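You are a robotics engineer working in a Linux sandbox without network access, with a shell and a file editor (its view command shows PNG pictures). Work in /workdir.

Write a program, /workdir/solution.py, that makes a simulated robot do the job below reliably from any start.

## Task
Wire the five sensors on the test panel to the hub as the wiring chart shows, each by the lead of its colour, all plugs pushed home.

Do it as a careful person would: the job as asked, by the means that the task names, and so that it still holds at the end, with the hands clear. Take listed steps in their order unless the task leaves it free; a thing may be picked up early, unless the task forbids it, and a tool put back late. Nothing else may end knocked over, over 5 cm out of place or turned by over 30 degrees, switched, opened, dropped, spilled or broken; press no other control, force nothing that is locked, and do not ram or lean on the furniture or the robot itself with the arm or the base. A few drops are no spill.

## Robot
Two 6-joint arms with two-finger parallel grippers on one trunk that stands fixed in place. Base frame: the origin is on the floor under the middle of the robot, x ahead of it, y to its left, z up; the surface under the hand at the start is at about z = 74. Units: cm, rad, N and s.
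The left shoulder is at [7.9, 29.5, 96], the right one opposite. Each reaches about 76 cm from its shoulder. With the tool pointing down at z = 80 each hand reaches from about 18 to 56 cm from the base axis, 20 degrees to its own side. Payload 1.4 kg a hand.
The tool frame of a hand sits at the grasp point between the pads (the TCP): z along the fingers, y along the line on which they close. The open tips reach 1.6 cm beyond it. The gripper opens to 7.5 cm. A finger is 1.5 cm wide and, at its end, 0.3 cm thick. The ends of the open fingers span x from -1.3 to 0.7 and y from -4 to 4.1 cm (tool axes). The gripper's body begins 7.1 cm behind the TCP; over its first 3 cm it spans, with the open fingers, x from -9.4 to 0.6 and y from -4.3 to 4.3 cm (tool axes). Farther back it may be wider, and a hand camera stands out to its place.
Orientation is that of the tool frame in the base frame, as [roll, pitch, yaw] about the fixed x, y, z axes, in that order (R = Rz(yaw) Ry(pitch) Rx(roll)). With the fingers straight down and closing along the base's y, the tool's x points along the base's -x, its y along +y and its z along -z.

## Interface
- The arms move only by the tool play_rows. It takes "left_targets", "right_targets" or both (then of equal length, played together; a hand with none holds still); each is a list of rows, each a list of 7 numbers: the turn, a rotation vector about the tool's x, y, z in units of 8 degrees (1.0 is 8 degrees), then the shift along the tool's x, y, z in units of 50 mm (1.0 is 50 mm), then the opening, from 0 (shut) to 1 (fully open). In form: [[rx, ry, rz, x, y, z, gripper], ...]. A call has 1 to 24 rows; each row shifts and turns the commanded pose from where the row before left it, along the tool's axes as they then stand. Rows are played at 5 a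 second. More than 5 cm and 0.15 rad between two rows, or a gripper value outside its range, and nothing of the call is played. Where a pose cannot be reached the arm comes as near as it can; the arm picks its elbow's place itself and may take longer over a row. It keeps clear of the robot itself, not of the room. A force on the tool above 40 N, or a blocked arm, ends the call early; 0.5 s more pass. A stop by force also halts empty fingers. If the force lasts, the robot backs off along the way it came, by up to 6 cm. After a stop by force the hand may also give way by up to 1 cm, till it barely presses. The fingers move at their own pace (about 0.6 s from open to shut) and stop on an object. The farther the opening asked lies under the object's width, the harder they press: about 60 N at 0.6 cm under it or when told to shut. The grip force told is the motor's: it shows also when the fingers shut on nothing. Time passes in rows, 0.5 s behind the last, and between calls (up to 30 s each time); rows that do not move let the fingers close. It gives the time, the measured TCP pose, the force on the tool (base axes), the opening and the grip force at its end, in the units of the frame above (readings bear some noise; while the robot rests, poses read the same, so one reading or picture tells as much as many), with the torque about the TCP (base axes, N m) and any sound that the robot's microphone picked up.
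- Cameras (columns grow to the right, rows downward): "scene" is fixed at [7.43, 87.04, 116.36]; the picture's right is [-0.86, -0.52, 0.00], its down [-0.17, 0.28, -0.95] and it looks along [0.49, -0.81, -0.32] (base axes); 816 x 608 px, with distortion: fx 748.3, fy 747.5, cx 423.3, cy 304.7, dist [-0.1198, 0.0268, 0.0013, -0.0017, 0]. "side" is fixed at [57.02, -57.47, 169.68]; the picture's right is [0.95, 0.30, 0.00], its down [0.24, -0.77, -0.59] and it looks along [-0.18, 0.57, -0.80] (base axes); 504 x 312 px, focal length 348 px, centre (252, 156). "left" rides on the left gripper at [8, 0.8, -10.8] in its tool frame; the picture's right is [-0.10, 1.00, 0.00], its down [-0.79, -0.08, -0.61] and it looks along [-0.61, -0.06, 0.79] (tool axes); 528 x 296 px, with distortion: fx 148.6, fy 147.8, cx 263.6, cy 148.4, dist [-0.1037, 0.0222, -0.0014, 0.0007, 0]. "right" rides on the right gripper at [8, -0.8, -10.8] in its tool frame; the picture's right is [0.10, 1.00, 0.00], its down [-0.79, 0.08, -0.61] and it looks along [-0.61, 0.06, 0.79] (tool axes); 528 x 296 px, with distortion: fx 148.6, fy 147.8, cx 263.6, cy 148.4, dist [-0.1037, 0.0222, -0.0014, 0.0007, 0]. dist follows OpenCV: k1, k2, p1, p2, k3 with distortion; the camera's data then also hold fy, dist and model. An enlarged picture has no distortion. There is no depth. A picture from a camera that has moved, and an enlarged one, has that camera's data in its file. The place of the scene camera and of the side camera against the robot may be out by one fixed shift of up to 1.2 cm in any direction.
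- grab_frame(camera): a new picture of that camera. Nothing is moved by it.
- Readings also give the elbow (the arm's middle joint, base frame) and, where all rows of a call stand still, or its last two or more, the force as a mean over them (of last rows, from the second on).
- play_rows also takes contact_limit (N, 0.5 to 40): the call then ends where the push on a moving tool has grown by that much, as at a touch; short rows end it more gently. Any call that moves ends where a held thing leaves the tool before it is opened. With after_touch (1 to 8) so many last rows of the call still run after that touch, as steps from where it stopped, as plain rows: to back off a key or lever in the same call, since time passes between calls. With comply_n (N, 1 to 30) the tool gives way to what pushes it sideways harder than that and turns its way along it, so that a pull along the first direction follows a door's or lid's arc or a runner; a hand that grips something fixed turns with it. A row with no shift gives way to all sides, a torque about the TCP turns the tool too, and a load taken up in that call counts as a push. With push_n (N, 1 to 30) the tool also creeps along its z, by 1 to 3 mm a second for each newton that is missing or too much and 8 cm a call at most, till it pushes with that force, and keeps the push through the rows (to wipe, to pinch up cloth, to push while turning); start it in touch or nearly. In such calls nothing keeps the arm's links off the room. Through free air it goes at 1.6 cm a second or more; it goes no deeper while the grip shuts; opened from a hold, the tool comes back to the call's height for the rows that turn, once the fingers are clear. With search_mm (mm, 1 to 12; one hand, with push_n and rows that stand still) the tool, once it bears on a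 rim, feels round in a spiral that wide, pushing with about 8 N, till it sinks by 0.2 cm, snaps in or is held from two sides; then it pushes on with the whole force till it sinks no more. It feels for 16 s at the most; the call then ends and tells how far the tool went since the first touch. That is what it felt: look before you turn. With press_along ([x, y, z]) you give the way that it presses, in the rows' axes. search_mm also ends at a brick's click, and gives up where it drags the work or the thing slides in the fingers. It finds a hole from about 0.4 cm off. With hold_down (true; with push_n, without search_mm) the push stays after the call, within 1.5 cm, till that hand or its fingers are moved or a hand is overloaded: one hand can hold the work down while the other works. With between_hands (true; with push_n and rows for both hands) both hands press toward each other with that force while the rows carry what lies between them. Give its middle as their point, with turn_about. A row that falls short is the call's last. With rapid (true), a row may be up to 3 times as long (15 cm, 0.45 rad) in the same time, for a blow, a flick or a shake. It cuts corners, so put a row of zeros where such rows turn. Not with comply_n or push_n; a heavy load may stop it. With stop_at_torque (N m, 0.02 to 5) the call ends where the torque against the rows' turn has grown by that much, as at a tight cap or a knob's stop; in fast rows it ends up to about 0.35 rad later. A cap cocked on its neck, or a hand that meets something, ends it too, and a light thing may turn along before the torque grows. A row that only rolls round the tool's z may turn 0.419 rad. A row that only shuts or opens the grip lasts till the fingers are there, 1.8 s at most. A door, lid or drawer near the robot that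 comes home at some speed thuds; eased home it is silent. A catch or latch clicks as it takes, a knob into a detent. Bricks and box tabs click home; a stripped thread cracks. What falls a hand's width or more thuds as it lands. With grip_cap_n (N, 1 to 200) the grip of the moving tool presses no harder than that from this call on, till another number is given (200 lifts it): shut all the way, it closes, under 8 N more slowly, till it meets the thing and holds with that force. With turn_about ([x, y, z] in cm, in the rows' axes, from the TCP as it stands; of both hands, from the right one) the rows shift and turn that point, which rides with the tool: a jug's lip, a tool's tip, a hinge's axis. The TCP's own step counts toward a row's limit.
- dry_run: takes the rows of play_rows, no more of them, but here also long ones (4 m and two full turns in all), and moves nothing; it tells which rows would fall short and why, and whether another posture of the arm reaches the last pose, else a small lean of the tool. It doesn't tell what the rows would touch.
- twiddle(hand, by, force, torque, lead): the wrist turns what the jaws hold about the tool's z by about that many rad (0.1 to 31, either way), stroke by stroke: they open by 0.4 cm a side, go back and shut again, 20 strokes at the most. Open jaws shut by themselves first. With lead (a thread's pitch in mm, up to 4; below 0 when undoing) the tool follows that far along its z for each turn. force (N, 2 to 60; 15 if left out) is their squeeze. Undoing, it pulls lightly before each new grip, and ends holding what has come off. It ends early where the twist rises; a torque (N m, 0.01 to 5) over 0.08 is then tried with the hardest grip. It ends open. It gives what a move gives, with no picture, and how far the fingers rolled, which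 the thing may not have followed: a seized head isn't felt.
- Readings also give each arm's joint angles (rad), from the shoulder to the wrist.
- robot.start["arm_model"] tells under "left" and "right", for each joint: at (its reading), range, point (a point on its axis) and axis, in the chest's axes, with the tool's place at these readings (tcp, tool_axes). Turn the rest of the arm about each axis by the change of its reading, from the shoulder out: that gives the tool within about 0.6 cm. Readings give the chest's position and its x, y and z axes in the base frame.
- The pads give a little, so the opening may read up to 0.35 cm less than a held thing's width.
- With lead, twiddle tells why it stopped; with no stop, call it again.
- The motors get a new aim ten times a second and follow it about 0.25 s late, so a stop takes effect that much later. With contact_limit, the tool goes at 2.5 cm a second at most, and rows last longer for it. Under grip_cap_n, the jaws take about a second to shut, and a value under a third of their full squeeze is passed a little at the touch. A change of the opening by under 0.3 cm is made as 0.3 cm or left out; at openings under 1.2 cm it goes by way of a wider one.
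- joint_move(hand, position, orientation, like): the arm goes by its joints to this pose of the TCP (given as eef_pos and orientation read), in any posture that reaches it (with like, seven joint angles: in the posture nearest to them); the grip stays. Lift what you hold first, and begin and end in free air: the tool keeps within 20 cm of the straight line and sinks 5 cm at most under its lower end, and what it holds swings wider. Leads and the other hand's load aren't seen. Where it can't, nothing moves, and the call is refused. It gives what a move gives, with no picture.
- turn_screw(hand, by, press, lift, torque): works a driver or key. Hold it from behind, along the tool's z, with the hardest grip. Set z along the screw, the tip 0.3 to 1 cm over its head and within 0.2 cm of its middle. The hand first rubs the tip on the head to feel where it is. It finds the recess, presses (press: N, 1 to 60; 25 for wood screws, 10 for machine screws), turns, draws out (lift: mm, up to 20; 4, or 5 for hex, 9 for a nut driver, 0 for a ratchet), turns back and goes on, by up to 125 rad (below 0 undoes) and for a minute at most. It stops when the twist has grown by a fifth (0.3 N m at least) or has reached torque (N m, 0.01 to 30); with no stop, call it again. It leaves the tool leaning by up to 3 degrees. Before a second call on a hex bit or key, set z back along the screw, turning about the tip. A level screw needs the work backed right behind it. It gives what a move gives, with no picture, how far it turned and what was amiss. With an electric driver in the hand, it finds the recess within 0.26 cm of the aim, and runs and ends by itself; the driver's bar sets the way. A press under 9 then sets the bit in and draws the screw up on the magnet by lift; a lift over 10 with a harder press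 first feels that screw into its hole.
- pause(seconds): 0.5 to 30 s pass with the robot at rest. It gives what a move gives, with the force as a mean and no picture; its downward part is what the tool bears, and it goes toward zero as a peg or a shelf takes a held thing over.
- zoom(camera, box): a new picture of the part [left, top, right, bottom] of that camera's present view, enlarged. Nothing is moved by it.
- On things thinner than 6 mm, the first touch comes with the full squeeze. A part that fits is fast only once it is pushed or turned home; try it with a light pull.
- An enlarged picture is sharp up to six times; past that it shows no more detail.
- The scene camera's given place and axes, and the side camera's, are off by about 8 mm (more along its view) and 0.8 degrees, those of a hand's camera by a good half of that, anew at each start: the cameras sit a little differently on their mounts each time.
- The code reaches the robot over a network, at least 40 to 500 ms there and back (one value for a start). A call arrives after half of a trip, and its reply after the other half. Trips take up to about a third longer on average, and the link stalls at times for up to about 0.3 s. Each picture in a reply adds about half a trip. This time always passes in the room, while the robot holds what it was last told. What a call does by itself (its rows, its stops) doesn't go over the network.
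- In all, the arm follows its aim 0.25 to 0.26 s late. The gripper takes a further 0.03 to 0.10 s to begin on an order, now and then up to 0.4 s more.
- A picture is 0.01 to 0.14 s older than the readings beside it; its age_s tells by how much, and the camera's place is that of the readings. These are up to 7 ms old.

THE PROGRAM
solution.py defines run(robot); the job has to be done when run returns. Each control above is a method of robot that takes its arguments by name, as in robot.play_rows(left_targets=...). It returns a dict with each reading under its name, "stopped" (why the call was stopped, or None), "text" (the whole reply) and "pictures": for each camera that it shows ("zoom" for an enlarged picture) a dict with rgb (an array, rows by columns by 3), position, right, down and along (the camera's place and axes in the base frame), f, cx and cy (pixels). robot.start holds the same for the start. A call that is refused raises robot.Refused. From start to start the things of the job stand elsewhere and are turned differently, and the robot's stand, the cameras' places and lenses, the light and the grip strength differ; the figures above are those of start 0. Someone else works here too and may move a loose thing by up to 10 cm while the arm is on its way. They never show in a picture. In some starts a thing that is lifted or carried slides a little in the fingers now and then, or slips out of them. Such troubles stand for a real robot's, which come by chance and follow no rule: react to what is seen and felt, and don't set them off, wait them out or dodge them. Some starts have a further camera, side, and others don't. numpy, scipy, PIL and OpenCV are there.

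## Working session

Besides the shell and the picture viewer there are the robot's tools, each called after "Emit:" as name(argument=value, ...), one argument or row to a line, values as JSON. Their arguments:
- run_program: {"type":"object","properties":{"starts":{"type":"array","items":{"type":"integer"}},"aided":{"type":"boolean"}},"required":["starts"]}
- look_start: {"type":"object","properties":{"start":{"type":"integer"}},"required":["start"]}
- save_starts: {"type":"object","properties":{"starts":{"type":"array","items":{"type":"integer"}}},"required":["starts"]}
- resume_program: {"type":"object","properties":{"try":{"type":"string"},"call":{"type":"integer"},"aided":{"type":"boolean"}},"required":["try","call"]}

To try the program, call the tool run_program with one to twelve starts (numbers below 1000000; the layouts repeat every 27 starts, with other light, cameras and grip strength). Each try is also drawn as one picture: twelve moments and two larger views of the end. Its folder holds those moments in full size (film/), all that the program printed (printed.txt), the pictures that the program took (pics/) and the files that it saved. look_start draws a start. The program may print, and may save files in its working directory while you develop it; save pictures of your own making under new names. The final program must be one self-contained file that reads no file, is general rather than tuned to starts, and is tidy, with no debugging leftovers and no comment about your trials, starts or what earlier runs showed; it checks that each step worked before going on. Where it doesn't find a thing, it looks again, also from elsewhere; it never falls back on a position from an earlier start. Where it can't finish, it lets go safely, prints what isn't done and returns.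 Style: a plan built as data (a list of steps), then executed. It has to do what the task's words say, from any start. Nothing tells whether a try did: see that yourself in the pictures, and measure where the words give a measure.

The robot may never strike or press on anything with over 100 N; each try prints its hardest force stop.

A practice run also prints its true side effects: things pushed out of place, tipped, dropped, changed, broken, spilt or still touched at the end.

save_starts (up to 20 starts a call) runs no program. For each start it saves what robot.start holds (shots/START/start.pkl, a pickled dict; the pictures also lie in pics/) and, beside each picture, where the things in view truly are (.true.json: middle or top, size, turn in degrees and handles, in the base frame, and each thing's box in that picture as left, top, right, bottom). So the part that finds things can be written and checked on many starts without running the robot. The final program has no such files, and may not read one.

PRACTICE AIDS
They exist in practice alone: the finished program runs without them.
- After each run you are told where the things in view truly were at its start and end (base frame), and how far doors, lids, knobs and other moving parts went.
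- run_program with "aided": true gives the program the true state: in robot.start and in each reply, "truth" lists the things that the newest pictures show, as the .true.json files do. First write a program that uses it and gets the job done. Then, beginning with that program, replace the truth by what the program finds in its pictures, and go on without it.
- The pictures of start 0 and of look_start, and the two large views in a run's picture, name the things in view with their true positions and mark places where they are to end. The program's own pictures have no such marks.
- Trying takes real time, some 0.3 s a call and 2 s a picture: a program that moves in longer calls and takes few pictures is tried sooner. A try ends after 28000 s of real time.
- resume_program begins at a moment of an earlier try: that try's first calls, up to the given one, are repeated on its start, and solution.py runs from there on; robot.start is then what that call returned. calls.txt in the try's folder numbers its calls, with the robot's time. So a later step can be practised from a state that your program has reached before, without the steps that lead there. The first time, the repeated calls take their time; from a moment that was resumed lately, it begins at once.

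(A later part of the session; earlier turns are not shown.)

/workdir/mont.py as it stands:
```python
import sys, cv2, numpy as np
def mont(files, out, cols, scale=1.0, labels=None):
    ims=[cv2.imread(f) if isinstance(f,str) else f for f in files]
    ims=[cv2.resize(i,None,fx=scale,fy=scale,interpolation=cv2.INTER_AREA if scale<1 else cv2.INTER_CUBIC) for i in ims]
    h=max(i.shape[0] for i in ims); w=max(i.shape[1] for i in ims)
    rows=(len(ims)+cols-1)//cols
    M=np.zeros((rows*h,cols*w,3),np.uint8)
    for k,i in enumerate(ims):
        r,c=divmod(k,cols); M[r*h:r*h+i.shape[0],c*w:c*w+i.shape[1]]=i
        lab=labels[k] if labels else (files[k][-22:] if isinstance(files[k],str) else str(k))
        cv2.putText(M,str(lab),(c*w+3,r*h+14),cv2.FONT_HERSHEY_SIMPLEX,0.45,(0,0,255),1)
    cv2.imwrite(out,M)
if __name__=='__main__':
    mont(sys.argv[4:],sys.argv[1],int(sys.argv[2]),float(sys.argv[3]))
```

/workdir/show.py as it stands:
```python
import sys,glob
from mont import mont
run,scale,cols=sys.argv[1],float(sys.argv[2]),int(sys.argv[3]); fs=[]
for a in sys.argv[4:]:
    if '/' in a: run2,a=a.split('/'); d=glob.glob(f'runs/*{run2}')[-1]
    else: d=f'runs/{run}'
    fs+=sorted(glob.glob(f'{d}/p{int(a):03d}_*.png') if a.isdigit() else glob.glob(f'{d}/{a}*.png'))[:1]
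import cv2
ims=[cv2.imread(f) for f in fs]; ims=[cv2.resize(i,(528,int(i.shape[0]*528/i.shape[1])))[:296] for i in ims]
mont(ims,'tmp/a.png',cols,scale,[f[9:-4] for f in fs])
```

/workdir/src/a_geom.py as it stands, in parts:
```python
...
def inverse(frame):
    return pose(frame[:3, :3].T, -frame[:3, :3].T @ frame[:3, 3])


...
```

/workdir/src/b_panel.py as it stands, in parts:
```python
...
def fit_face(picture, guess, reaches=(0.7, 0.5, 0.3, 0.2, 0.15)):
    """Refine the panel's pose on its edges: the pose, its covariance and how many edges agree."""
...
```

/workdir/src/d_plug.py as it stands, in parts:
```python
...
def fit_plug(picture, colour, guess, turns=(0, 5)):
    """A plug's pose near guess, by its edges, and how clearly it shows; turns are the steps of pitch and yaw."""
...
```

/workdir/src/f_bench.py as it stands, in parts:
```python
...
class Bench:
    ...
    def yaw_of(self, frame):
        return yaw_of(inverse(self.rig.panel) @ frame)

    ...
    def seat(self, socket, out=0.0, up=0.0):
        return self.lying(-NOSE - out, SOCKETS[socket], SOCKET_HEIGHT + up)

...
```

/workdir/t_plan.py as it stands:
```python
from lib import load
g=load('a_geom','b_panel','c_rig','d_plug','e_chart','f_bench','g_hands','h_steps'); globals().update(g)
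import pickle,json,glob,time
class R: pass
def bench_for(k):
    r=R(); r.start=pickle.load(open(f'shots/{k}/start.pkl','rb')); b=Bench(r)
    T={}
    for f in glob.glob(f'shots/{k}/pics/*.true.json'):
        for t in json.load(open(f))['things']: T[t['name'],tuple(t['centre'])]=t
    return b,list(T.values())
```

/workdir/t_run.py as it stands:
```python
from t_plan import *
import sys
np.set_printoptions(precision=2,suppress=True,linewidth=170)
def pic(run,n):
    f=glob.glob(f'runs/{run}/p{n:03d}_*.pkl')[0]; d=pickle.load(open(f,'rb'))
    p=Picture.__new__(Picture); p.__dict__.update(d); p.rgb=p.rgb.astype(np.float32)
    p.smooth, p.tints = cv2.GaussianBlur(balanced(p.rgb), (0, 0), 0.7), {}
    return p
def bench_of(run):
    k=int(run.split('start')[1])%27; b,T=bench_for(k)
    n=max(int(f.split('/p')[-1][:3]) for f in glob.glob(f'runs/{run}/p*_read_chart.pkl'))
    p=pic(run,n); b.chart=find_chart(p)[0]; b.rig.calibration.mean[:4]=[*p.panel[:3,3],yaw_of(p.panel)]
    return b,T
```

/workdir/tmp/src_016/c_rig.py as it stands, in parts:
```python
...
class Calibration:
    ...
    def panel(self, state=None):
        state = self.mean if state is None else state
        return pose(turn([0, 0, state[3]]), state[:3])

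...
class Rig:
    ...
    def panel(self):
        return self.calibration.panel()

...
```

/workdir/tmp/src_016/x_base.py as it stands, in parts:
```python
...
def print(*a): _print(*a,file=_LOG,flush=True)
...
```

```bash
cd /workdir; cat > t_insp.py <<'E'
from t_run import *
import re,collections
R=collections.defaultdict(list)
def cases():
    for f in sorted(glob.glob('runs/0[12]*/out.txt')):
        run=f.split('/')[1]; b=None
        for m in re.finditer(r'depth (\d+) (\w) (\w+) (\S+)',open(f).read()):
            if b is None: b,_=bench_for(int(run.split('start')[1])%27); last=None
            if last!=m[1]:
                p=pic(run,int(m[1])); last=m[1]
                seen,_,sup=fit_face(p,inverse(p.frame)@p.panel)
                if sup>50: p.frame=p.panel@inverse(seen)
                b.rig.calibration.mean[:4]=[*p.panel[:3,3],yaw_of(p.panel)]
            yield run,int(m[1]),b,p,m[2],m[3],m[4]
if __name__=='__main__':
  for run,n,b,p,s,c,d in cases():
    if c!='black' and run<'021': continue
    fits=[fit_plug(p,c,b.seat(s,o)) for o in (0,.8)]; P,cl=max(fits,key=lambda f:f[1]); off=(inverse(b.seat(s))@P)[:3,3]
    R[c].append((cl,*off[:2]))
    if c=='black' and (cl<.45 or abs(off[0])>.2): print(run,n,s,d,'cl %.2f'%cl,off)
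  for c,r in R.items(): print(c,len(r),np.percentile(r,[0,5,50,95,100],axis=0).T)
E
python3 t_insp.py; python3 show.py 021_start214 1.2 2 162 164 167 021_start133/190
```

```text
016_start16 131 4 -0.0 cl 0.39 [0. 0. 0.]
016_start3 127 4 -0.0 cl 0.36 [ 0.   -0.08  0.  ]
016_start3 129 P 0.25 cl 0.50 [-0.25  0.04  0.  ]
016_start5 137 4 None cl 0.25 [-1.8 -0.2  0. ]
016_start5 140 4 0.05 cl 0.35 [ 0.01 -0.12  0.  ]
017_start1 142 4 0.05 cl 0.33 [-0.05 -0.04  0.  ]
017_start1 144 P 0.11 cl 0.53 [-0.24  0.12  0.  ]
017_start22 136 4 -0.0 cl 0.41 [ 0.   -0.04  0.  ]
017_start4 130 4 0.05 cl 0.38 [0.01 0.   0.  ]
017_start7 126 4 0.05 cl 0.38 [-0.05 -0.16  0.  ]
019_start0 159 4 0.05 cl 0.32 [-0.   -0.04  0.  ]
019_start12 138 4 0.06 cl 0.34 [-0.05 -0.12  0.  ]
019_start17 143 4 -0.01 cl 0.39 [ 0.01 -0.08  0.  ]
019_start18 162 4 -0.0 cl 0.35 [-0.12 -0.2   0.  ]
019_start6 175 4 0.05 cl 0.40 [-0.05 -0.12  0.  ]
019_start9 147 4 0.0 cl 0.43 [ 0.   -0.08  0.  ]
020_start116 152 4 0.05 cl 0.34 [ 0.01 -0.04  0.  ]
020_start118 128 4 0.0 cl 0.38 [-0.   -0.04  0.  ]
020_start119 137 4 0.0 cl 0.40 [ 0.   -0.08  0.  ]
020_start121 150 4 0.06 cl 0.38 [-0.06 -0.04  0.  ]
020_start122 152 4 -0.0 cl 0.39 [ 0.   -0.08  0.  ]
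020_start123 162 4 -0.0 cl 0.37 [ 0.  -0.2  0. ]
020_start127 149 4 0.0 cl 0.34 [ 0.   -0.04  0.  ]
020_start128 166 4 -0.01 cl 0.37 [ 0.01 -0.12  0.  ]
020_start129 146 4 0.05 cl 0.40 [-0.05 -0.08  0.  ]
020_start131 135 4 0.06 cl 0.36 [-0.05 -0.08  0.  ]
020_start132 103 4 -0.01 cl 0.43 [0.01 0.   0.  ]
021_start132 157 4 0.05 cl 0.38 [ 0.   -0.08  0.  ]
021_start133 185 4 None cl 0.30 [0.69 0.12 0.  ]
021_start133 187 P 0.24 cl 0.60 [-0.24  0.16  0.  ]
021_start133 188 4 None cl 0.29 [-0.24 -0.48  0.  ]
021_start133 189 4 None cl 0.30 [ 0.88 -0.36  0.  ]
021_start133 190 4 0.3 cl 0.32 [-0.3   0.32  0.  ]
021_start190 205 4 -0.01 cl 0.39 [ 0.01 -0.12  0.  ]
021_start191 131 4 0.05 cl 0.40 [-0.05 -0.04  0.  ]
021_start192 175 4 0.05 cl 0.38 [ 0.   -0.04  0.  ]
021_start193 146 4 -0.01 cl 0.30 [ 0.01 -0.08  0.  ]
021_start194 148 4 0.42 cl 0.31 [-0.42 -0.32  0.  ]
021_start194 151 4 0.06 cl 0.35 [-0.06 -0.04  0.  ]
021_start196 146 4 0.11 cl 0.36 [-0.11 -0.16  0.  ]
021_start205 170 4 0.05 cl 0.35 [-0.05  0.    0.  ]
021_start211 202 4 0.05 cl 0.37 [-0.05 -0.08  0.  ]
021_start214 162 4 None cl 0.31 [0.75 0.36 0.  ]
021_start214 164 P 0.56 cl 0.71 [-0.56  0.32  0.  ]
021_start214 165 4 None cl 0.27 [-0.24 -0.44  0.  ]
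021_start214 166 P 0.68 cl 0.76 [-0.68  0.24  0.  ]
021_start214 167 4 -0.81 cl 0.32 [0.81 0.08 0.  ]
021_start214 168 P 0.56 cl 0.75 [-0.62  0.28  0.  ]
021_start214 169 P 0.61 cl 0.62 [-0.61  0.28  0.  ]
021_start214 190 4 None cl 0.31 [0.75 0.36 0.  ]
021_start214 193 4 None cl 0.27 [-0.24 -0.4   0.  ]
021_start214 194 4 -0.88 cl 0.31 [0.87 0.04 0.  ]
021_start215 138 4 0.05 cl 0.39 [-0.06 -0.08  0.  ]
black 86 [[ 0.25  0.3   0.41  0.62  0.76]
 [-1.8  -0.53 -0.05  0.73  0.88]
 [-0.48 -0.29  0.    0.28  0.36]]
orange 26 [[ 0.56  0.56  0.64  0.7   0.7 ]
 [-0.05 -0.04  0.01  0.12  0.19]
 [-0.08 -0.04  0.02  0.12  0.12]]
green 26 [[ 0.58  0.59  0.63  0.69  0.7 ]
 [-0.19 -0.1   0.    0.05  0.06]
 [-0.08 -0.08 -0.    0.04  0.04]]
yellow 27 [[ 0.34  0.49  0.56  0.69  0.69]
 [-0.69 -0.04  0.06  0.14  0.19]
 [-0.36 -0.04  0.    0.18  0.2 ]]
purple 27 [[ 0.46  0.63  0.67  0.7   0.71]
 [-1.67 -0.06  0.    0.05  0.08]
 [-0.6  -0.08 -0.    0.04  0.04]]
```

View /workdir/tmp/a.png

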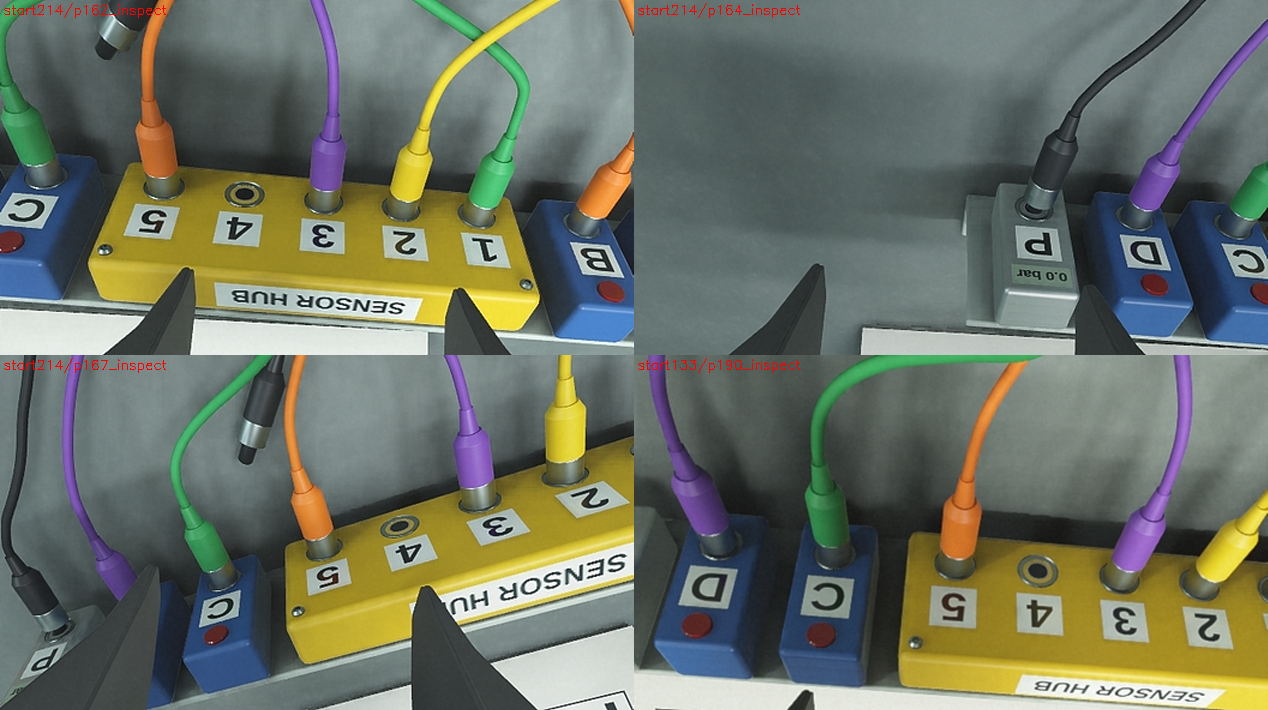

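```bash
cd /workdir && ls && wc -l src/* && cat build.sh
```

```text
__pycache__
brief.py
build.sh
data.py
ed.py
fitmodel.py
lib.py
mont.py
out.txt
pics
plotlay.py
runs
shots
show.py
solution.py
src
start0
t_black.py
t_body.py
t_c6.py
t_cal.py
t_chart.py
t_find.py
t_free.py
t_g.py
t_g2.py
t_g3.py
t_held.py
t_insp.py
t_k.py
t_lay.py
t_lay2.py
t_lined.py
t_panel.py
t_pitch.py
t_pitch2.py
t_pitch3.py
t_plan.py
t_plan2.py
t_plan3.py
t_plan4.py
t_plan5.py
t_pre.py
t_reach.py
t_reach2.py
t_run.py
t_snap.py
t_tilt.py
t_tips.py
t_z.py
tmp
  155 src/a_geom.py
  124 src/b_panel.py
  276 src/c_rig.py
  209 src/d_plug.py
   63 src/e_chart.py
  188 src/f_bench.py
  195 src/g_hands.py
  311 src/h_steps.py
   74 src/x_aided.py
   59 src/x_base.py
   48 src/x_dev.py
   36 src/x_dev2.py
   25 src/x_exp1.py
    9 src/x_exp2.py
   17 src/x_exp3.py
   27 src/x_exp4.py
   75 src/x_hook.py
    5 src/x_stress.py
 1896 total
#!/bin/bash
cd /workdir/src
cat a_geom.py b_panel.py c_rig.py d_plug.py e_chart.py f_bench.py g_hands.py h_steps.py > ../solution.py
if [ "$1" = dev ]; then cat x_dev2.py x_hook.py $2 >> ../solution.py; fi
python3 -m py_compile ../solution.py && wc -l ../solution.py
```

```bash
cd /workdir && cat src/a_geom.py src/b_panel.py src/c_rig.py
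```

```text
from collections import namedtuple
from contextlib import suppress
from itertools import islice, permutations, product

import cv2
import numpy as np
from scipy import ndimage
from scipy.optimize import least_squares
from scipy.spatial.transform import Rotation

SIDES = {"left": 1, "right": -1}
UP = np.array([0.0, 0.0, 1.0])
rad = np.radians


def pose(rotation=np.eye(3), position=(0, 0, 0)):
    frame = np.eye(4)
    frame[:3, :3], frame[:3, 3] = rotation, position
    return frame


def turn(vector):
    return cv2.Rodrigues(np.asarray(vector, float))[0]


def rotvec(matrix):
    return Rotation.from_matrix(matrix[:3, :3]).as_rotvec()


def twist(six):
    return pose(turn(six[:3]), six[3:6])


def inverse(frame):
    return pose(frame[:3, :3].T, -frame[:3, :3].T @ frame[:3, 3])


def carry(frame, points):
    return np.asarray(points, float) @ frame[:3, :3].T + frame[:3, 3]


def shifted(frame, offset):
    return pose(frame[:3, :3], frame[:3, 3] + offset)


def unit(vector):
    vector = np.asarray(vector, float)
    return vector / (np.linalg.norm(vector, axis=-1, keepdims=True) + 1e-12)


def heading(yaw):
    return np.array([np.cos(yaw), np.sin(yaw), 0.0])


def yaw_of(frame):
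    return np.arctan2(frame[1, 0], frame[0, 0])


def pitch_of(frame):
    return np.arcsin(frame[2, 0])


def aimed(position, yaw, pitch=0.0):
    """The pose whose x points toward yaw and rises by pitch."""
    return pose(turn([0, 0, yaw]) @ turn([0, -pitch, 0]), position)


def wrap(angle):
    return (angle + np.pi) % (2 * np.pi) - np.pi


def tool_axes(yaw, tilt):
    """Fingers down, leaning forward by tilt, with the camera looking toward yaw."""
    return turn([0, 0, yaw]) @ turn([0, -tilt, 0]) @ np.diag([-1.0, 1.0, -1.0])


def stance(position, yaw, tilt):
    return pose(tool_axes(yaw, tilt), position)


def lean_of(hand):
    """The yaw and the tilt of a hand."""
    yaw = np.arctan2(-hand[0, 1], hand[1, 1])
    return yaw, np.arctan2(hand[:3, 2] @ heading(yaw), -hand[2, 2])


def sweep(path, step):
    """The poses of a hand that goes straight from pose to pose while its yaw and tilt change evenly."""
    poses = []
    for here, there in zip(path, path[1:]):
        first, last = (np.r_[hand[:3, 3], lean_of(hand)] for hand in (here, there))
        count = int(max(np.linalg.norm((last - first)[:3]) / step, np.linalg.norm((last - first)[3:]) / 0.125)) + 1
        poses += [stance(at[:3], *at[3:]) for at in np.linspace(first, last, count + 1)[1:-1]] + [there]
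    return poses


def crosses(frame, box, start, ends):
    """Whether the lines from start to these ends pass through a box that is given in a frame."""
    start, ends = carry(inverse(frame), start), carry(inverse(frame), ends)
    low, high = ((np.array(corner) - start) / (ends - start + 1e-9) for corner in box)
    enter, leave = np.minimum(low, high).max(-1), np.maximum(low, high).min(-1)
    return (enter < leave) & (enter < 1) & (leave > 0)


class Picture:
    """An undistorted picture; frame is the camera's pose (right, down, along)."""

    def __init__(self, data):
        self.rgb = np.asarray(data["rgb"], np.float32)
        self.smooth, self.tints = cv2.GaussianBlur(balanced(self.rgb), (0, 0), 0.7), {}
        self.f = float(data["f"])
        self.centre = np.array([data["cx"], data["cy"]], float)
        axes = np.array([data["right"], data["down"], data["along"]], float).T
        self.frame = pose(Rotation.from_matrix(axes).as_matrix(), data["position"])

    def pixels(self, local):
        return local[..., :2] / np.maximum(local[..., 2:], 0.5) * self.f + self.centre

    def project(self, points, frame=None):
        return self.pixels(carry(inverse(self.frame if frame is None else frame), points))

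    def rays(self, pixels):
        flat = (np.asarray(pixels, float) - self.centre) / self.f
        return np.concatenate([flat, np.ones_like(flat[..., :1])], -1)

    def inside(self, pixels, margin=1):
        height, width = self.rgb.shape[:2]
        return ((pixels >= margin) & (pixels <= [width - 1 - margin, height - 1 - margin])).all(-1)


def sample(image, pixels, border=0.0):
    grid = np.asarray(pixels, np.float32).reshape(pixels.shape[0], -1, 2)
    out = cv2.remap(image, grid, None, cv2.INTER_LINEAR, borderValue=(border,) * 4)
    return out.reshape(pixels.shape[:-1] + image.shape[2:])


def ramp(value, low, high):
    return np.clip((value - low) / (high - low), 0, 1)


def balanced(rgb):
    """The picture without its colour cast, scaled so that its greys are about 1."""
    few = rgb[::3, ::3].reshape(-1, 3)
    top = few.max(1)
    grey = few[(top - few.min(1) < 0.27 * top) & (top > 65) & (top < 245)]
    return rgb / (np.median(grey, 0) if len(grey) > 100 else np.full(3, 128, np.float32))


def peaks(slope):
    """Place (to a fraction of a sample) and height of each row's maximum."""
    at = np.clip(slope.argmax(1), 1, slope.shape[1] - 2)
    before, top, after = (slope[np.arange(len(slope)), at + k] for k in (-1, 0, 1))
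    fraction = 0.5 * (before - after) / np.minimum(before - 2 * top + after, -1e-6)
    return at + np.clip(fraction, -1, 1), np.where((top >= before) & (top >= after), top, 0)


# The panel's frame: origin in the middle hub port, x into the face, y to the left, z up.
SOCKETS = {"A": 18.0, "B": 13.0, "1": 7.6, "2": 3.8, "3": 0.0, "4": -3.8, "5": -7.6,
           "C": -13.0, "D": -18.0, "P": -23.0}
SOCKET_HEIGHT = 4.0
PANEL_BOX = ([-0.2, -26.7, -4.5], [5.0, 21.7, 6.5])
LABEL = (2.0, 2.1, 2.41)
BORE = 0.445


def face_outline():
    """Points and outward normals on the edges of the labels and the bores."""
    points, normals, is_bore = [], [], []
    width, height, lift = LABEL
    for y in SOCKETS.values():
        for t in np.linspace(-0.38, 0.38, 5):
            for s in (-1, 1):
                points += [[0, y + s * width / 2, lift + t * height], [0, y + t * width, lift + s * height / 2]]
                normals += [[0, s, 0], [0, 0, s]]
                is_bore += [False, False]
        for a in np.linspace(0, 2 * np.pi, 12, endpoint=False):
            points.append([0, y + BORE * np.cos(a), BORE * np.sin(a)])
            normals.append([0, np.cos(a), np.sin(a)])
            is_bore.append(True)
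    return np.array(points), np.array(normals, float), np.array(is_bore)


FACE_POINTS, FACE_NORMALS, FACE_BORE = face_outline()


def face_pattern(y, z):
    """Weights for yellow, blue and white at these places of the face."""
    label = np.zeros(y.shape, bool)
    socket, sensor = label.copy(), label.copy()
    for name, at in SOCKETS.items():
        label |= (abs(y - at) < LABEL[0] / 2) & (abs(z - LABEL[2]) < LABEL[1] / 2)
        socket |= np.hypot(y - at, z) < 0.95
        if name in "ABCD":
            sensor |= (abs(y - at) < 1.5) & (abs(z - 1.75) < 3.5)
    hub = (abs(y) < 9.65) & (abs(z - 1.7) < 3.45)
    near = (y > -26) & (y < 22) & (abs(z - 1.7) < 5.5)
    plain = ~(label | socket)
    yellow = np.where(hub, np.where(plain, 1.0, -2.0), -1.0 * near)
    blue = np.where(sensor, np.where(plain, 1.5, -1.5), np.where(hub, -1.5, -0.3 * near))
    white = np.where(label, 1.5, -0.5 * (hub | sensor))
    return np.dstack([yellow, blue, white]).astype(np.float32)


def face_colours(picture):
    red, green, blue = cv2.split(picture.smooth)
    top = np.maximum(np.maximum(red, green), blue) + 0.1
    low = np.minimum(np.minimum(red, green), blue)
    return np.dstack([ramp((np.minimum(red, green) - blue) / top, 0.15, 0.35) * (red < 1.55 * green),
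                      ramp((blue - red) / top, 0.22, 0.4) * ramp((blue - green) / top, 0.1, 0.22) * (green > red),
                      ramp(low, 0.6, 0.9) * ramp(low / top, 0.5, 0.65)]).astype(np.float32)


def match_face(picture, guess, wide):
    """The panel's pose in the camera's frame, roughly, by its pattern of colours."""
    cell = 0.3
    span_y, span_z = (48, 24) if wide else (34, 13)
    y, z = np.meshgrid(np.arange(-span_y, span_y, cell), np.arange(-span_z, span_z, cell))
    seen = sample(face_colours(picture), picture.pixels(carry(guess, np.dstack([0 * y, y, z]))))
    u, v = np.meshgrid(np.arange(-27, 27, cell), np.arange(-8, 9, cell))

    def place(u, v, roll, scale, slant):
        depth = scale * (1 - slant * u)
        return (np.cos(roll) * u + np.sin(roll) * v) / depth, (np.cos(roll) * v - np.sin(roll) * u) / depth

    def score(shape):
        fit = cv2.matchTemplate(seen, face_pattern(*place(u, v, *shape)), cv2.TM_CCORR) / shape[1]
        _, top, _, at = cv2.minMaxLoc(fit)
        return top, shape, at

    rolls, scales = (np.arange(-9, 10, 3), np.arange(0.76, 1.3, 0.06)) if wide else ((-3, 0, 3), (0.95, 1, 1.05))
    best = max(score((rad(r), s, 0.0)) for r in rolls for s in scales)
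    for step in (1, 0.5):
        for change in np.diag([rad(1.5), 0.03, 0.003])[::-1] * step:
            for sign in (-1, 1):
                while (other := score(tuple(best[1] + sign * change)))[0] > best[0]:
                    best = other
    _, shape, (column, row) = best
    u, v = (a.ravel() for a in np.meshgrid([-14, -5, 5, 14], [-1.0, 4.0]))
    model = np.c_[0 * u, np.transpose(place(u, v, *shape))]
    found = np.c_[0 * u, u + 27 - span_y + column * cell, v + 8 - span_z + row * cell]
    target = picture.pixels(carry(guess, found))
    pixel = np.linalg.norm(guess[:3, 3]) / picture.f

    def misfit(six):
        return np.r_[(picture.pixels(carry(guess @ twist(six), model)) - target).ravel() * pixel, six[:3] * 2]

    return guess @ twist(least_squares(misfit, np.zeros(6)).x)


def fit_face(picture, guess, reaches=(0.7, 0.5, 0.3, 0.2, 0.15)):
    """Refine the panel's pose on its edges: the pose, its covariance and how many edges agree."""
    white, bright = picture.smooth.min(2), picture.smooth.max(2)
    kinds = np.c_[FACE_BORE, ~FACE_BORE & (FACE_NORMALS[:, 1] != 0), ~FACE_BORE & (FACE_NORMALS[:, 1] == 0)]
    for reach in reaches:
        steps = np.linspace(-reach, reach, 21)
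        lines = picture.pixels(carry(guess, FACE_POINTS[:, None] + FACE_NORMALS[:, None] * steps[:, None]))
        profile = np.where(FACE_BORE[:, None], sample(bright, lines), -sample(white, lines))
        at, slope = peaks(np.gradient(profile, axis=1) / (steps[1] - steps[0]))
        usable = (slope > 0.8) & picture.inside(lines).all(1)
        if usable.sum() < 25:
            return guess, np.eye(6), 0
        points, normals = FACE_POINTS[usable], FACE_NORMALS[usable]
        edge = picture.pixels(carry(guess, points + normals * (steps[0] + at[usable] * (steps[1] - steps[0]))[:, None]))
        along = picture.pixels(carry(guess, points + np.cross(normals, [0.01, 0, 0]))) - lines[usable, 10]
        across = unit(along[:, ::-1] * [1, -1])
        across *= np.sign(((lines[usable, -1] - lines[usable, 0]) * across).sum(1))[:, None]

        def misfit(x):
            """x holds the change of pose, and how far blur has moved each kind of edge."""
            gaps = ((picture.pixels(carry(guess @ twist(x), points)) - edge) * across).sum(1) + kinds[usable] @ x[6:]
            return np.r_[gaps, x[:8] * [10, 10, 10, 0.2, 0.2, 0.2, 2, 2], 10 * (x[8] - x[7])]

        pixel = np.median(np.linalg.norm(lines[usable, -1] - lines[usable, 0], axis=1)) / (2 * reach)
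        fit = least_squares(misfit, np.zeros(9), loss="cauchy", f_scale=max(0.4, 0.25 * reach * pixel), x_scale="jac")
        guess = guess @ twist(fit.x)
    agree = abs(fit.fun) < 0.6
    spread = np.linalg.inv(fit.jac[agree].T @ fit.jac[agree] + 1e-3 * np.eye(9))[:6, :6]
    return guess, 0.5 ** 2 * spread, int(agree[:-9].sum())


JOINTS = [0, 1, 3, 4, 5, 6]
STIFFNESS = np.array([80.0, 80.0, 80.0, 10.0, 10.0, 10.0])
FULL_OPENING = 7.5
FINGERTIP = np.array([0.6, 0.0, 1.45])


class Failed(Exception):
    """A step did not work; the text says what was seen or felt."""


def read_pose(reply, side):
    return pose(Rotation.from_euler("xyz", reply[side + "_orientation"]).as_matrix(), reply[side + "_eef_pos"])


def rows_through(path, step):
    """Rows (turn, shift) in the tool's own axes that lead straight from pose to pose."""
    rows = []
    for here, there in zip(path, path[1:]):
        spin, way = rotvec(inverse(here) @ there), there[:3, 3] - here[:3, 3]
        count = int(max(1, np.ceil(np.linalg.norm(way) / step), np.ceil(np.linalg.norm(spin) / 0.14)))
        rows += [np.r_[spin, way @ here[:3, :3] @ turn(spin * k / count)] / count for k in range(count)]
    return rows


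class Arm:
    """The kinematics of one arm, in the terms of its own readings."""

    def __init__(self, start, side):
        model = start["arm_model"][side]
        chest = pose(np.array(start["chest axes"]).T, start["chest position"])
        self.axes = unit(np.array(model["axis"])[JOINTS]) @ chest[:3, :3].T
        self.points = carry(chest, np.array(model["point"])[JOINTS])
        self.zero = np.array(model["at"])[JOINTS]
        self.limits = np.array(model["range"])[JOINTS]
        self.tool = chest @ pose(Rotation.from_matrix(np.array(model["tool_axes"]).T).as_matrix(), model["tcp"])
        self.mount = inverse(read_pose(start, side)) @ Picture(start["pictures"][side]).frame
        self.camera = self.mount.copy()

    def chain(self, angles):
        """The tool's pose, and each joint's axis and a point on it."""
        frame, axes, points = np.eye(4), [], []
        for axis, point, angle in zip(self.axes, self.points, angles - self.zero):
            axes.append(frame[:3, :3] @ axis)
            points.append(carry(frame, point))
            spin = turn(axis * angle)
            frame = frame @ pose(spin, point - spin @ point)
        return frame @ self.tool, np.array(axes), np.array(points)

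    def solve(self, goal):
        """Joint angles for a pose of the tool, and their room to the limits (below 0: out of reach)."""
        wrist = carry(goal @ inverse(self.tool), self.points[5]) - self.points[0]
        angles = np.array([np.arctan2(wrist[1], wrist[0]) * self.axes[0, 2], 0.8, 1.7, 0.2, np.pi / 2, 0.0])
        bearing = wrap(np.arctan2(goal[1, 2] - goal[1, 0], goal[0, 2] - goal[0, 0]) - np.arctan2(wrist[1], wrist[0]))
        angles[5] = bearing * self.axes[5, 2]
        for _ in range(25):
            frame, axes, points = self.chain(angles)
            gap = np.r_[20 * cv2.Rodrigues(goal[:3, :3] @ frame[:3, :3].T)[0].ravel(), goal[:3, 3] - frame[:3, 3]]
            if np.linalg.norm(gap) < 0.02:
                break
            jacobian = np.c_[20 * axes, np.cross(axes, frame[:3, 3] - points)].T
            step = jacobian.T @ np.linalg.solve(jacobian @ jacobian.T + np.eye(6), gap)
            angles = angles + step / max(1, abs(step).max() / 0.4)
        else:
            return angles, -1.0
        return angles, min((angles - self.limits[:, 0]).min(), (self.limits[:, 1] - angles).min(), angles[2] - 0.45)

    def error(self, angles, values):
        """What the joints' offsets and their sag under the arm's weight do to the tool's pose."""
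        _, axes, points = self.chain(angles)
        levers = [np.cross(points[4] - points[j], -UP) @ axes[j] / 40 for j in (1, 2, 3)]
        frame = np.eye(4)
        for axis, point, angle in zip(axes, points, values[:6] + np.r_[0, values[6:9] * levers, 0, 0]):
            spin = turn(axis * angle)
            frame = frame @ pose(spin, point - spin @ point)
        return frame


class Calibration:
    """A Kalman filter for the panel's place and for how far each hand truly is from its reading.

    For each arm it holds the joints' offsets (6), their sag (3), the camera's mount (6) and a
    slack (6) that is forgotten as the arm moves on.
    """

    SLACK = np.r_[[0.005] * 3, [0.1] * 3]
    ARM = np.r_[0.015, 0.015, 0.015, 0.03, 0.03, 0.06, [0.012] * 3, [0.008] * 3, [0.15] * 3, SLACK]
    FIRST = {"left": 4, "right": 25}

    def __init__(self, arms, table):
        self.arms = arms
        self.mean = np.r_[52.0, 0.0, table + SOCKET_HEIGHT, 0.0, np.zeros(42)]
        self.spread = np.diag(np.r_[30, 30, 0.5, 0.5, self.ARM, self.ARM] ** 2)

    def panel(self, state=None):
        state = self.mean if state is None else state
        return pose(turn([0, 0, state[3]]), state[:3])

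    def ends(self, side, angles, state=None):
        """The true pose of the hand is before @ reading @ after."""
        values = (self.mean if state is None else state)[self.FIRST[side]:][:21]
        return self.arms[side].error(angles, values), twist(values[9:15] + values[15:21])

    def hand(self, side, reading, angles, state=None):
        before, after = self.ends(side, angles, state)
        return before @ reading @ after

    def moved(self, side, distance):
        keep = np.ones(len(self.mean))
        slack = np.arange(15, 21) + self.FIRST[side]
        keep[slack] = np.exp(-distance / 25)
        self.mean *= keep
        self.spread *= np.outer(keep, keep)
        self.spread[slack, slack] += self.SLACK ** 2 * (1 - keep[slack] ** 2)

    def update(self, misfit, noise, gate):
        """Take in a measurement, given as its misfit for any state, unless it is too unlikely."""
        state = self.mean.copy()
        for _ in range(3):
            gap = misfit(state)
            slope = np.array([misfit(state + step) - gap for step in 1e-5 * np.eye(len(state))]).T / 1e-5
            surprise = gap + slope @ (self.mean - state)
            doubt = slope @ self.spread @ slope.T + noise
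            gain = self.spread @ slope.T @ np.linalg.inv(doubt)
            state = self.mean - gain @ surprise
        if surprise @ np.linalg.solve(doubt, surprise) > gate:
            return False
        self.mean, self.spread = state, self.spread - gain @ doubt @ gain.T
        return True


class Rig:
    """Moves the hands and takes pictures, all in true (calibrated) poses."""

    def __init__(self, robot):
        self.robot, self.reply = robot, robot.start
        self.arms = {side: Arm(robot.start, side) for side in SIDES}
        self.calibration = Calibration(self.arms, 74.0)
        self.opening = {side: FULL_OPENING for side in SIDES}
        self.snaps = 0

    @property
    def panel(self):
        return self.calibration.panel()

    @property
    def table(self):
        return self.calibration.mean[2] - SOCKET_HEIGHT

    def angles(self, side):
        return np.array(self.reply[side + "_joint angles"])[JOINTS]

    def hand(self, side):
        return self.calibration.hand(side, read_pose(self.reply, side), self.angles(side))

    def gap(self, side):
        return self.reply[side + "_opening"]

    def reaches(self, side, goal, room=0.06):
        return self.arms[side].solve(goal)[1] > room

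    def play(self, side, rows, **options):
        """Play rows (turn in rad, shift in cm); returns why the call was stopped, if it was."""
        grip = float(np.clip(self.opening[side] / FULL_OPENING, 0, 1))
        rows = [[*map(float, np.r_[np.degrees(row[:3]) / 8, np.array(row[3:]) / 5]), grip] for row in rows]
        for first in range(0, len(rows), 24):
            before = read_pose(self.reply, side)
            self.reply = self.robot.play_rows(**{side + "_targets": rows[first:first + 24]}, **options)
            change = inverse(before) @ read_pose(self.reply, side)
            self.calibration.moved(side, 0.5 + np.linalg.norm(change[:3, 3]) + 40 * np.linalg.norm(rotvec(change)))
            self.snaps += "snap" in self.reply["text"]
            if self.reply["stopped"]:
                break
        return self.reply["stopped"]

    def move(self, side, *goals, opening=None, step=3.0, rest=1, **options):
        """Go in straight lines through these true poses."""
        if opening is not None:
            self.opening[side] = opening
        path = [read_pose(self.reply, side)] + [self.as_read(side, goal) for goal in goals]
        return self.play(side, rows_through(path, step) + [np.zeros(6)] * rest, **options)

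    def as_read(self, side, goal):
        before, after = self.calibration.ends(side, self.arms[side].solve(goal)[0])
        return inverse(before) @ goal @ inverse(after)

    def press(self, side, point, direction, forces):
        """Push at a point with these forces in turn, by winding up each soft joint as the force needs it."""
        arm, angles = self.arms[side], self.angles(side)
        start, axes, points = arm.chain(angles)
        windup = np.cross(axes, point - points) @ direction / 100 / STIFFNESS
        path = [start] + [arm.chain(angles + force * windup)[0] for force in forces]
        return self.play(side, rows_through(path, 4.5))

    def grip(self, side, opening, rows=2):
        self.opening[side] = opening
        self.play(side, [np.zeros(6)] * rows)
        return self.gap(side)

    def shoot(self, side, box):
        """An enlarged picture from a hand's camera, with the camera's true pose."""
        for _ in range(4):
            picture = Picture(self.robot.zoom(camera=side, box=[int(round(edge)) for edge in box])["pictures"]["zoom"])
            picture.side, picture.angles = side, self.angles(side)
            picture.reading = picture.frame @ inverse(self.arms[side].mount)
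            if np.linalg.norm(picture.reading[:3, 3] - self.reply[side + "_eef_pos"]) < 0.15:
                break
            self.reply = self.robot.pause(seconds=0.5)
        picture.frame = self.camera(picture)
        return picture

    def camera(self, picture, state=None):
        hand = self.calibration.hand(picture.side, picture.reading, picture.angles, state)
        return hand @ self.arms[picture.side].camera

    def look(self, side, point, zoom):
        """A picture about a point in the room, enlarged by zoom."""
        lens = self.robot.start["pictures"][side]
        size = np.array(lens["rgb"].shape[1::-1])
        local = carry(inverse(self.hand(side) @ self.arms[side].camera), point)
        flat = local[:2] / max(local[2], 1.0)
        flat *= 1 + lens.get("dist", [0])[0] * min(flat @ flat, 1.5)
        half = size / zoom / 2
        middle = np.clip(flat * lens["f"] + [lens["cx"], lens["cy"]], half, size - half)
        return self.shoot(side, np.r_[middle - half, middle + half])

    def sight_panel(self, picture, wide=False):
        """Improve the calibration by a picture of the panel; tells whether it was recognised."""
        expected = inverse(picture.frame) @ self.panel
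        for search in ([True] if wide else [None, False]):
            guess = expected if search is None else match_face(picture, expected, search)
            seen, noise, support = fit_face(picture, guess)

            def misfit(state):
                gap = inverse(seen) @ inverse(self.camera(picture, state)) @ self.calibration.panel(state)
                return np.r_[rotvec(gap), gap[:3, 3]]

            floor = np.diag(np.r_[[0.001] * 3, [0.015] * 3] ** 2)
            if support >= (50 if search is None else 70) and self.calibration.update(misfit, noise + floor, 45):
                picture.frame = self.camera(picture)
                return True
        return False

    def find_fingertips(self, side):
        """Measure where the fingertips are as the hand's camera sees them, against the bare table."""
        arm, views = self.arms[side], []
        for opening in (FULL_OPENING, 4.6, 1.8):
            gap = self.grip(side, opening, rows=3)
            picture = self.look(side, carry(self.hand(side), FINGERTIP), 4)
            views.append((picture, cv2.GaussianBlur(picture.rgb.max(2), (0, 0), 1), gap))
        bare = np.max([grey for _, grey, _ in views], 0)
        tips = []
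        for picture, grey, gap in views:
            parts = ndimage.label(ndimage.binary_opening(grey < 0.72 * bare, iterations=2))[0]
            rows, columns = np.nonzero(parts)
            scale = picture.f / np.linalg.norm(FINGERTIP - arm.mount[:3, 3])
            for sign in (-1, 1):
                point = FINGERTIP + [0, sign * (gap / 2 + 0.15), 0]
                u, v = picture.project(point, arm.mount)
                near = (abs(columns - u) < 1.2 * scale) & (abs(rows - v) < 1.4 * scale)
                if near.any():
                    finger = parts[rows, columns] == np.bincount(parts[rows, columns][near]).argmax()
                    top = rows[finger].min()
                    tips.append((picture, point, [columns[finger & (rows <= top + 0.12 * scale)].mean(), top]))

        def misfit(shift):
            return np.ravel([picture.project(point, shifted(arm.mount, shift)) - at for picture, point, at in tips])

        if len(tips) < 5:
            return False
        fit = least_squares(misfit, least_squares(misfit, np.zeros(3), loss="soft_l1").x, loss="cauchy")
        if (abs(fit.fun).reshape(-1, 2).max(1) < 2.5).sum() < 5:
            return False
        arm.camera = shifted(arm.mount, fit.x)
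        return True
```

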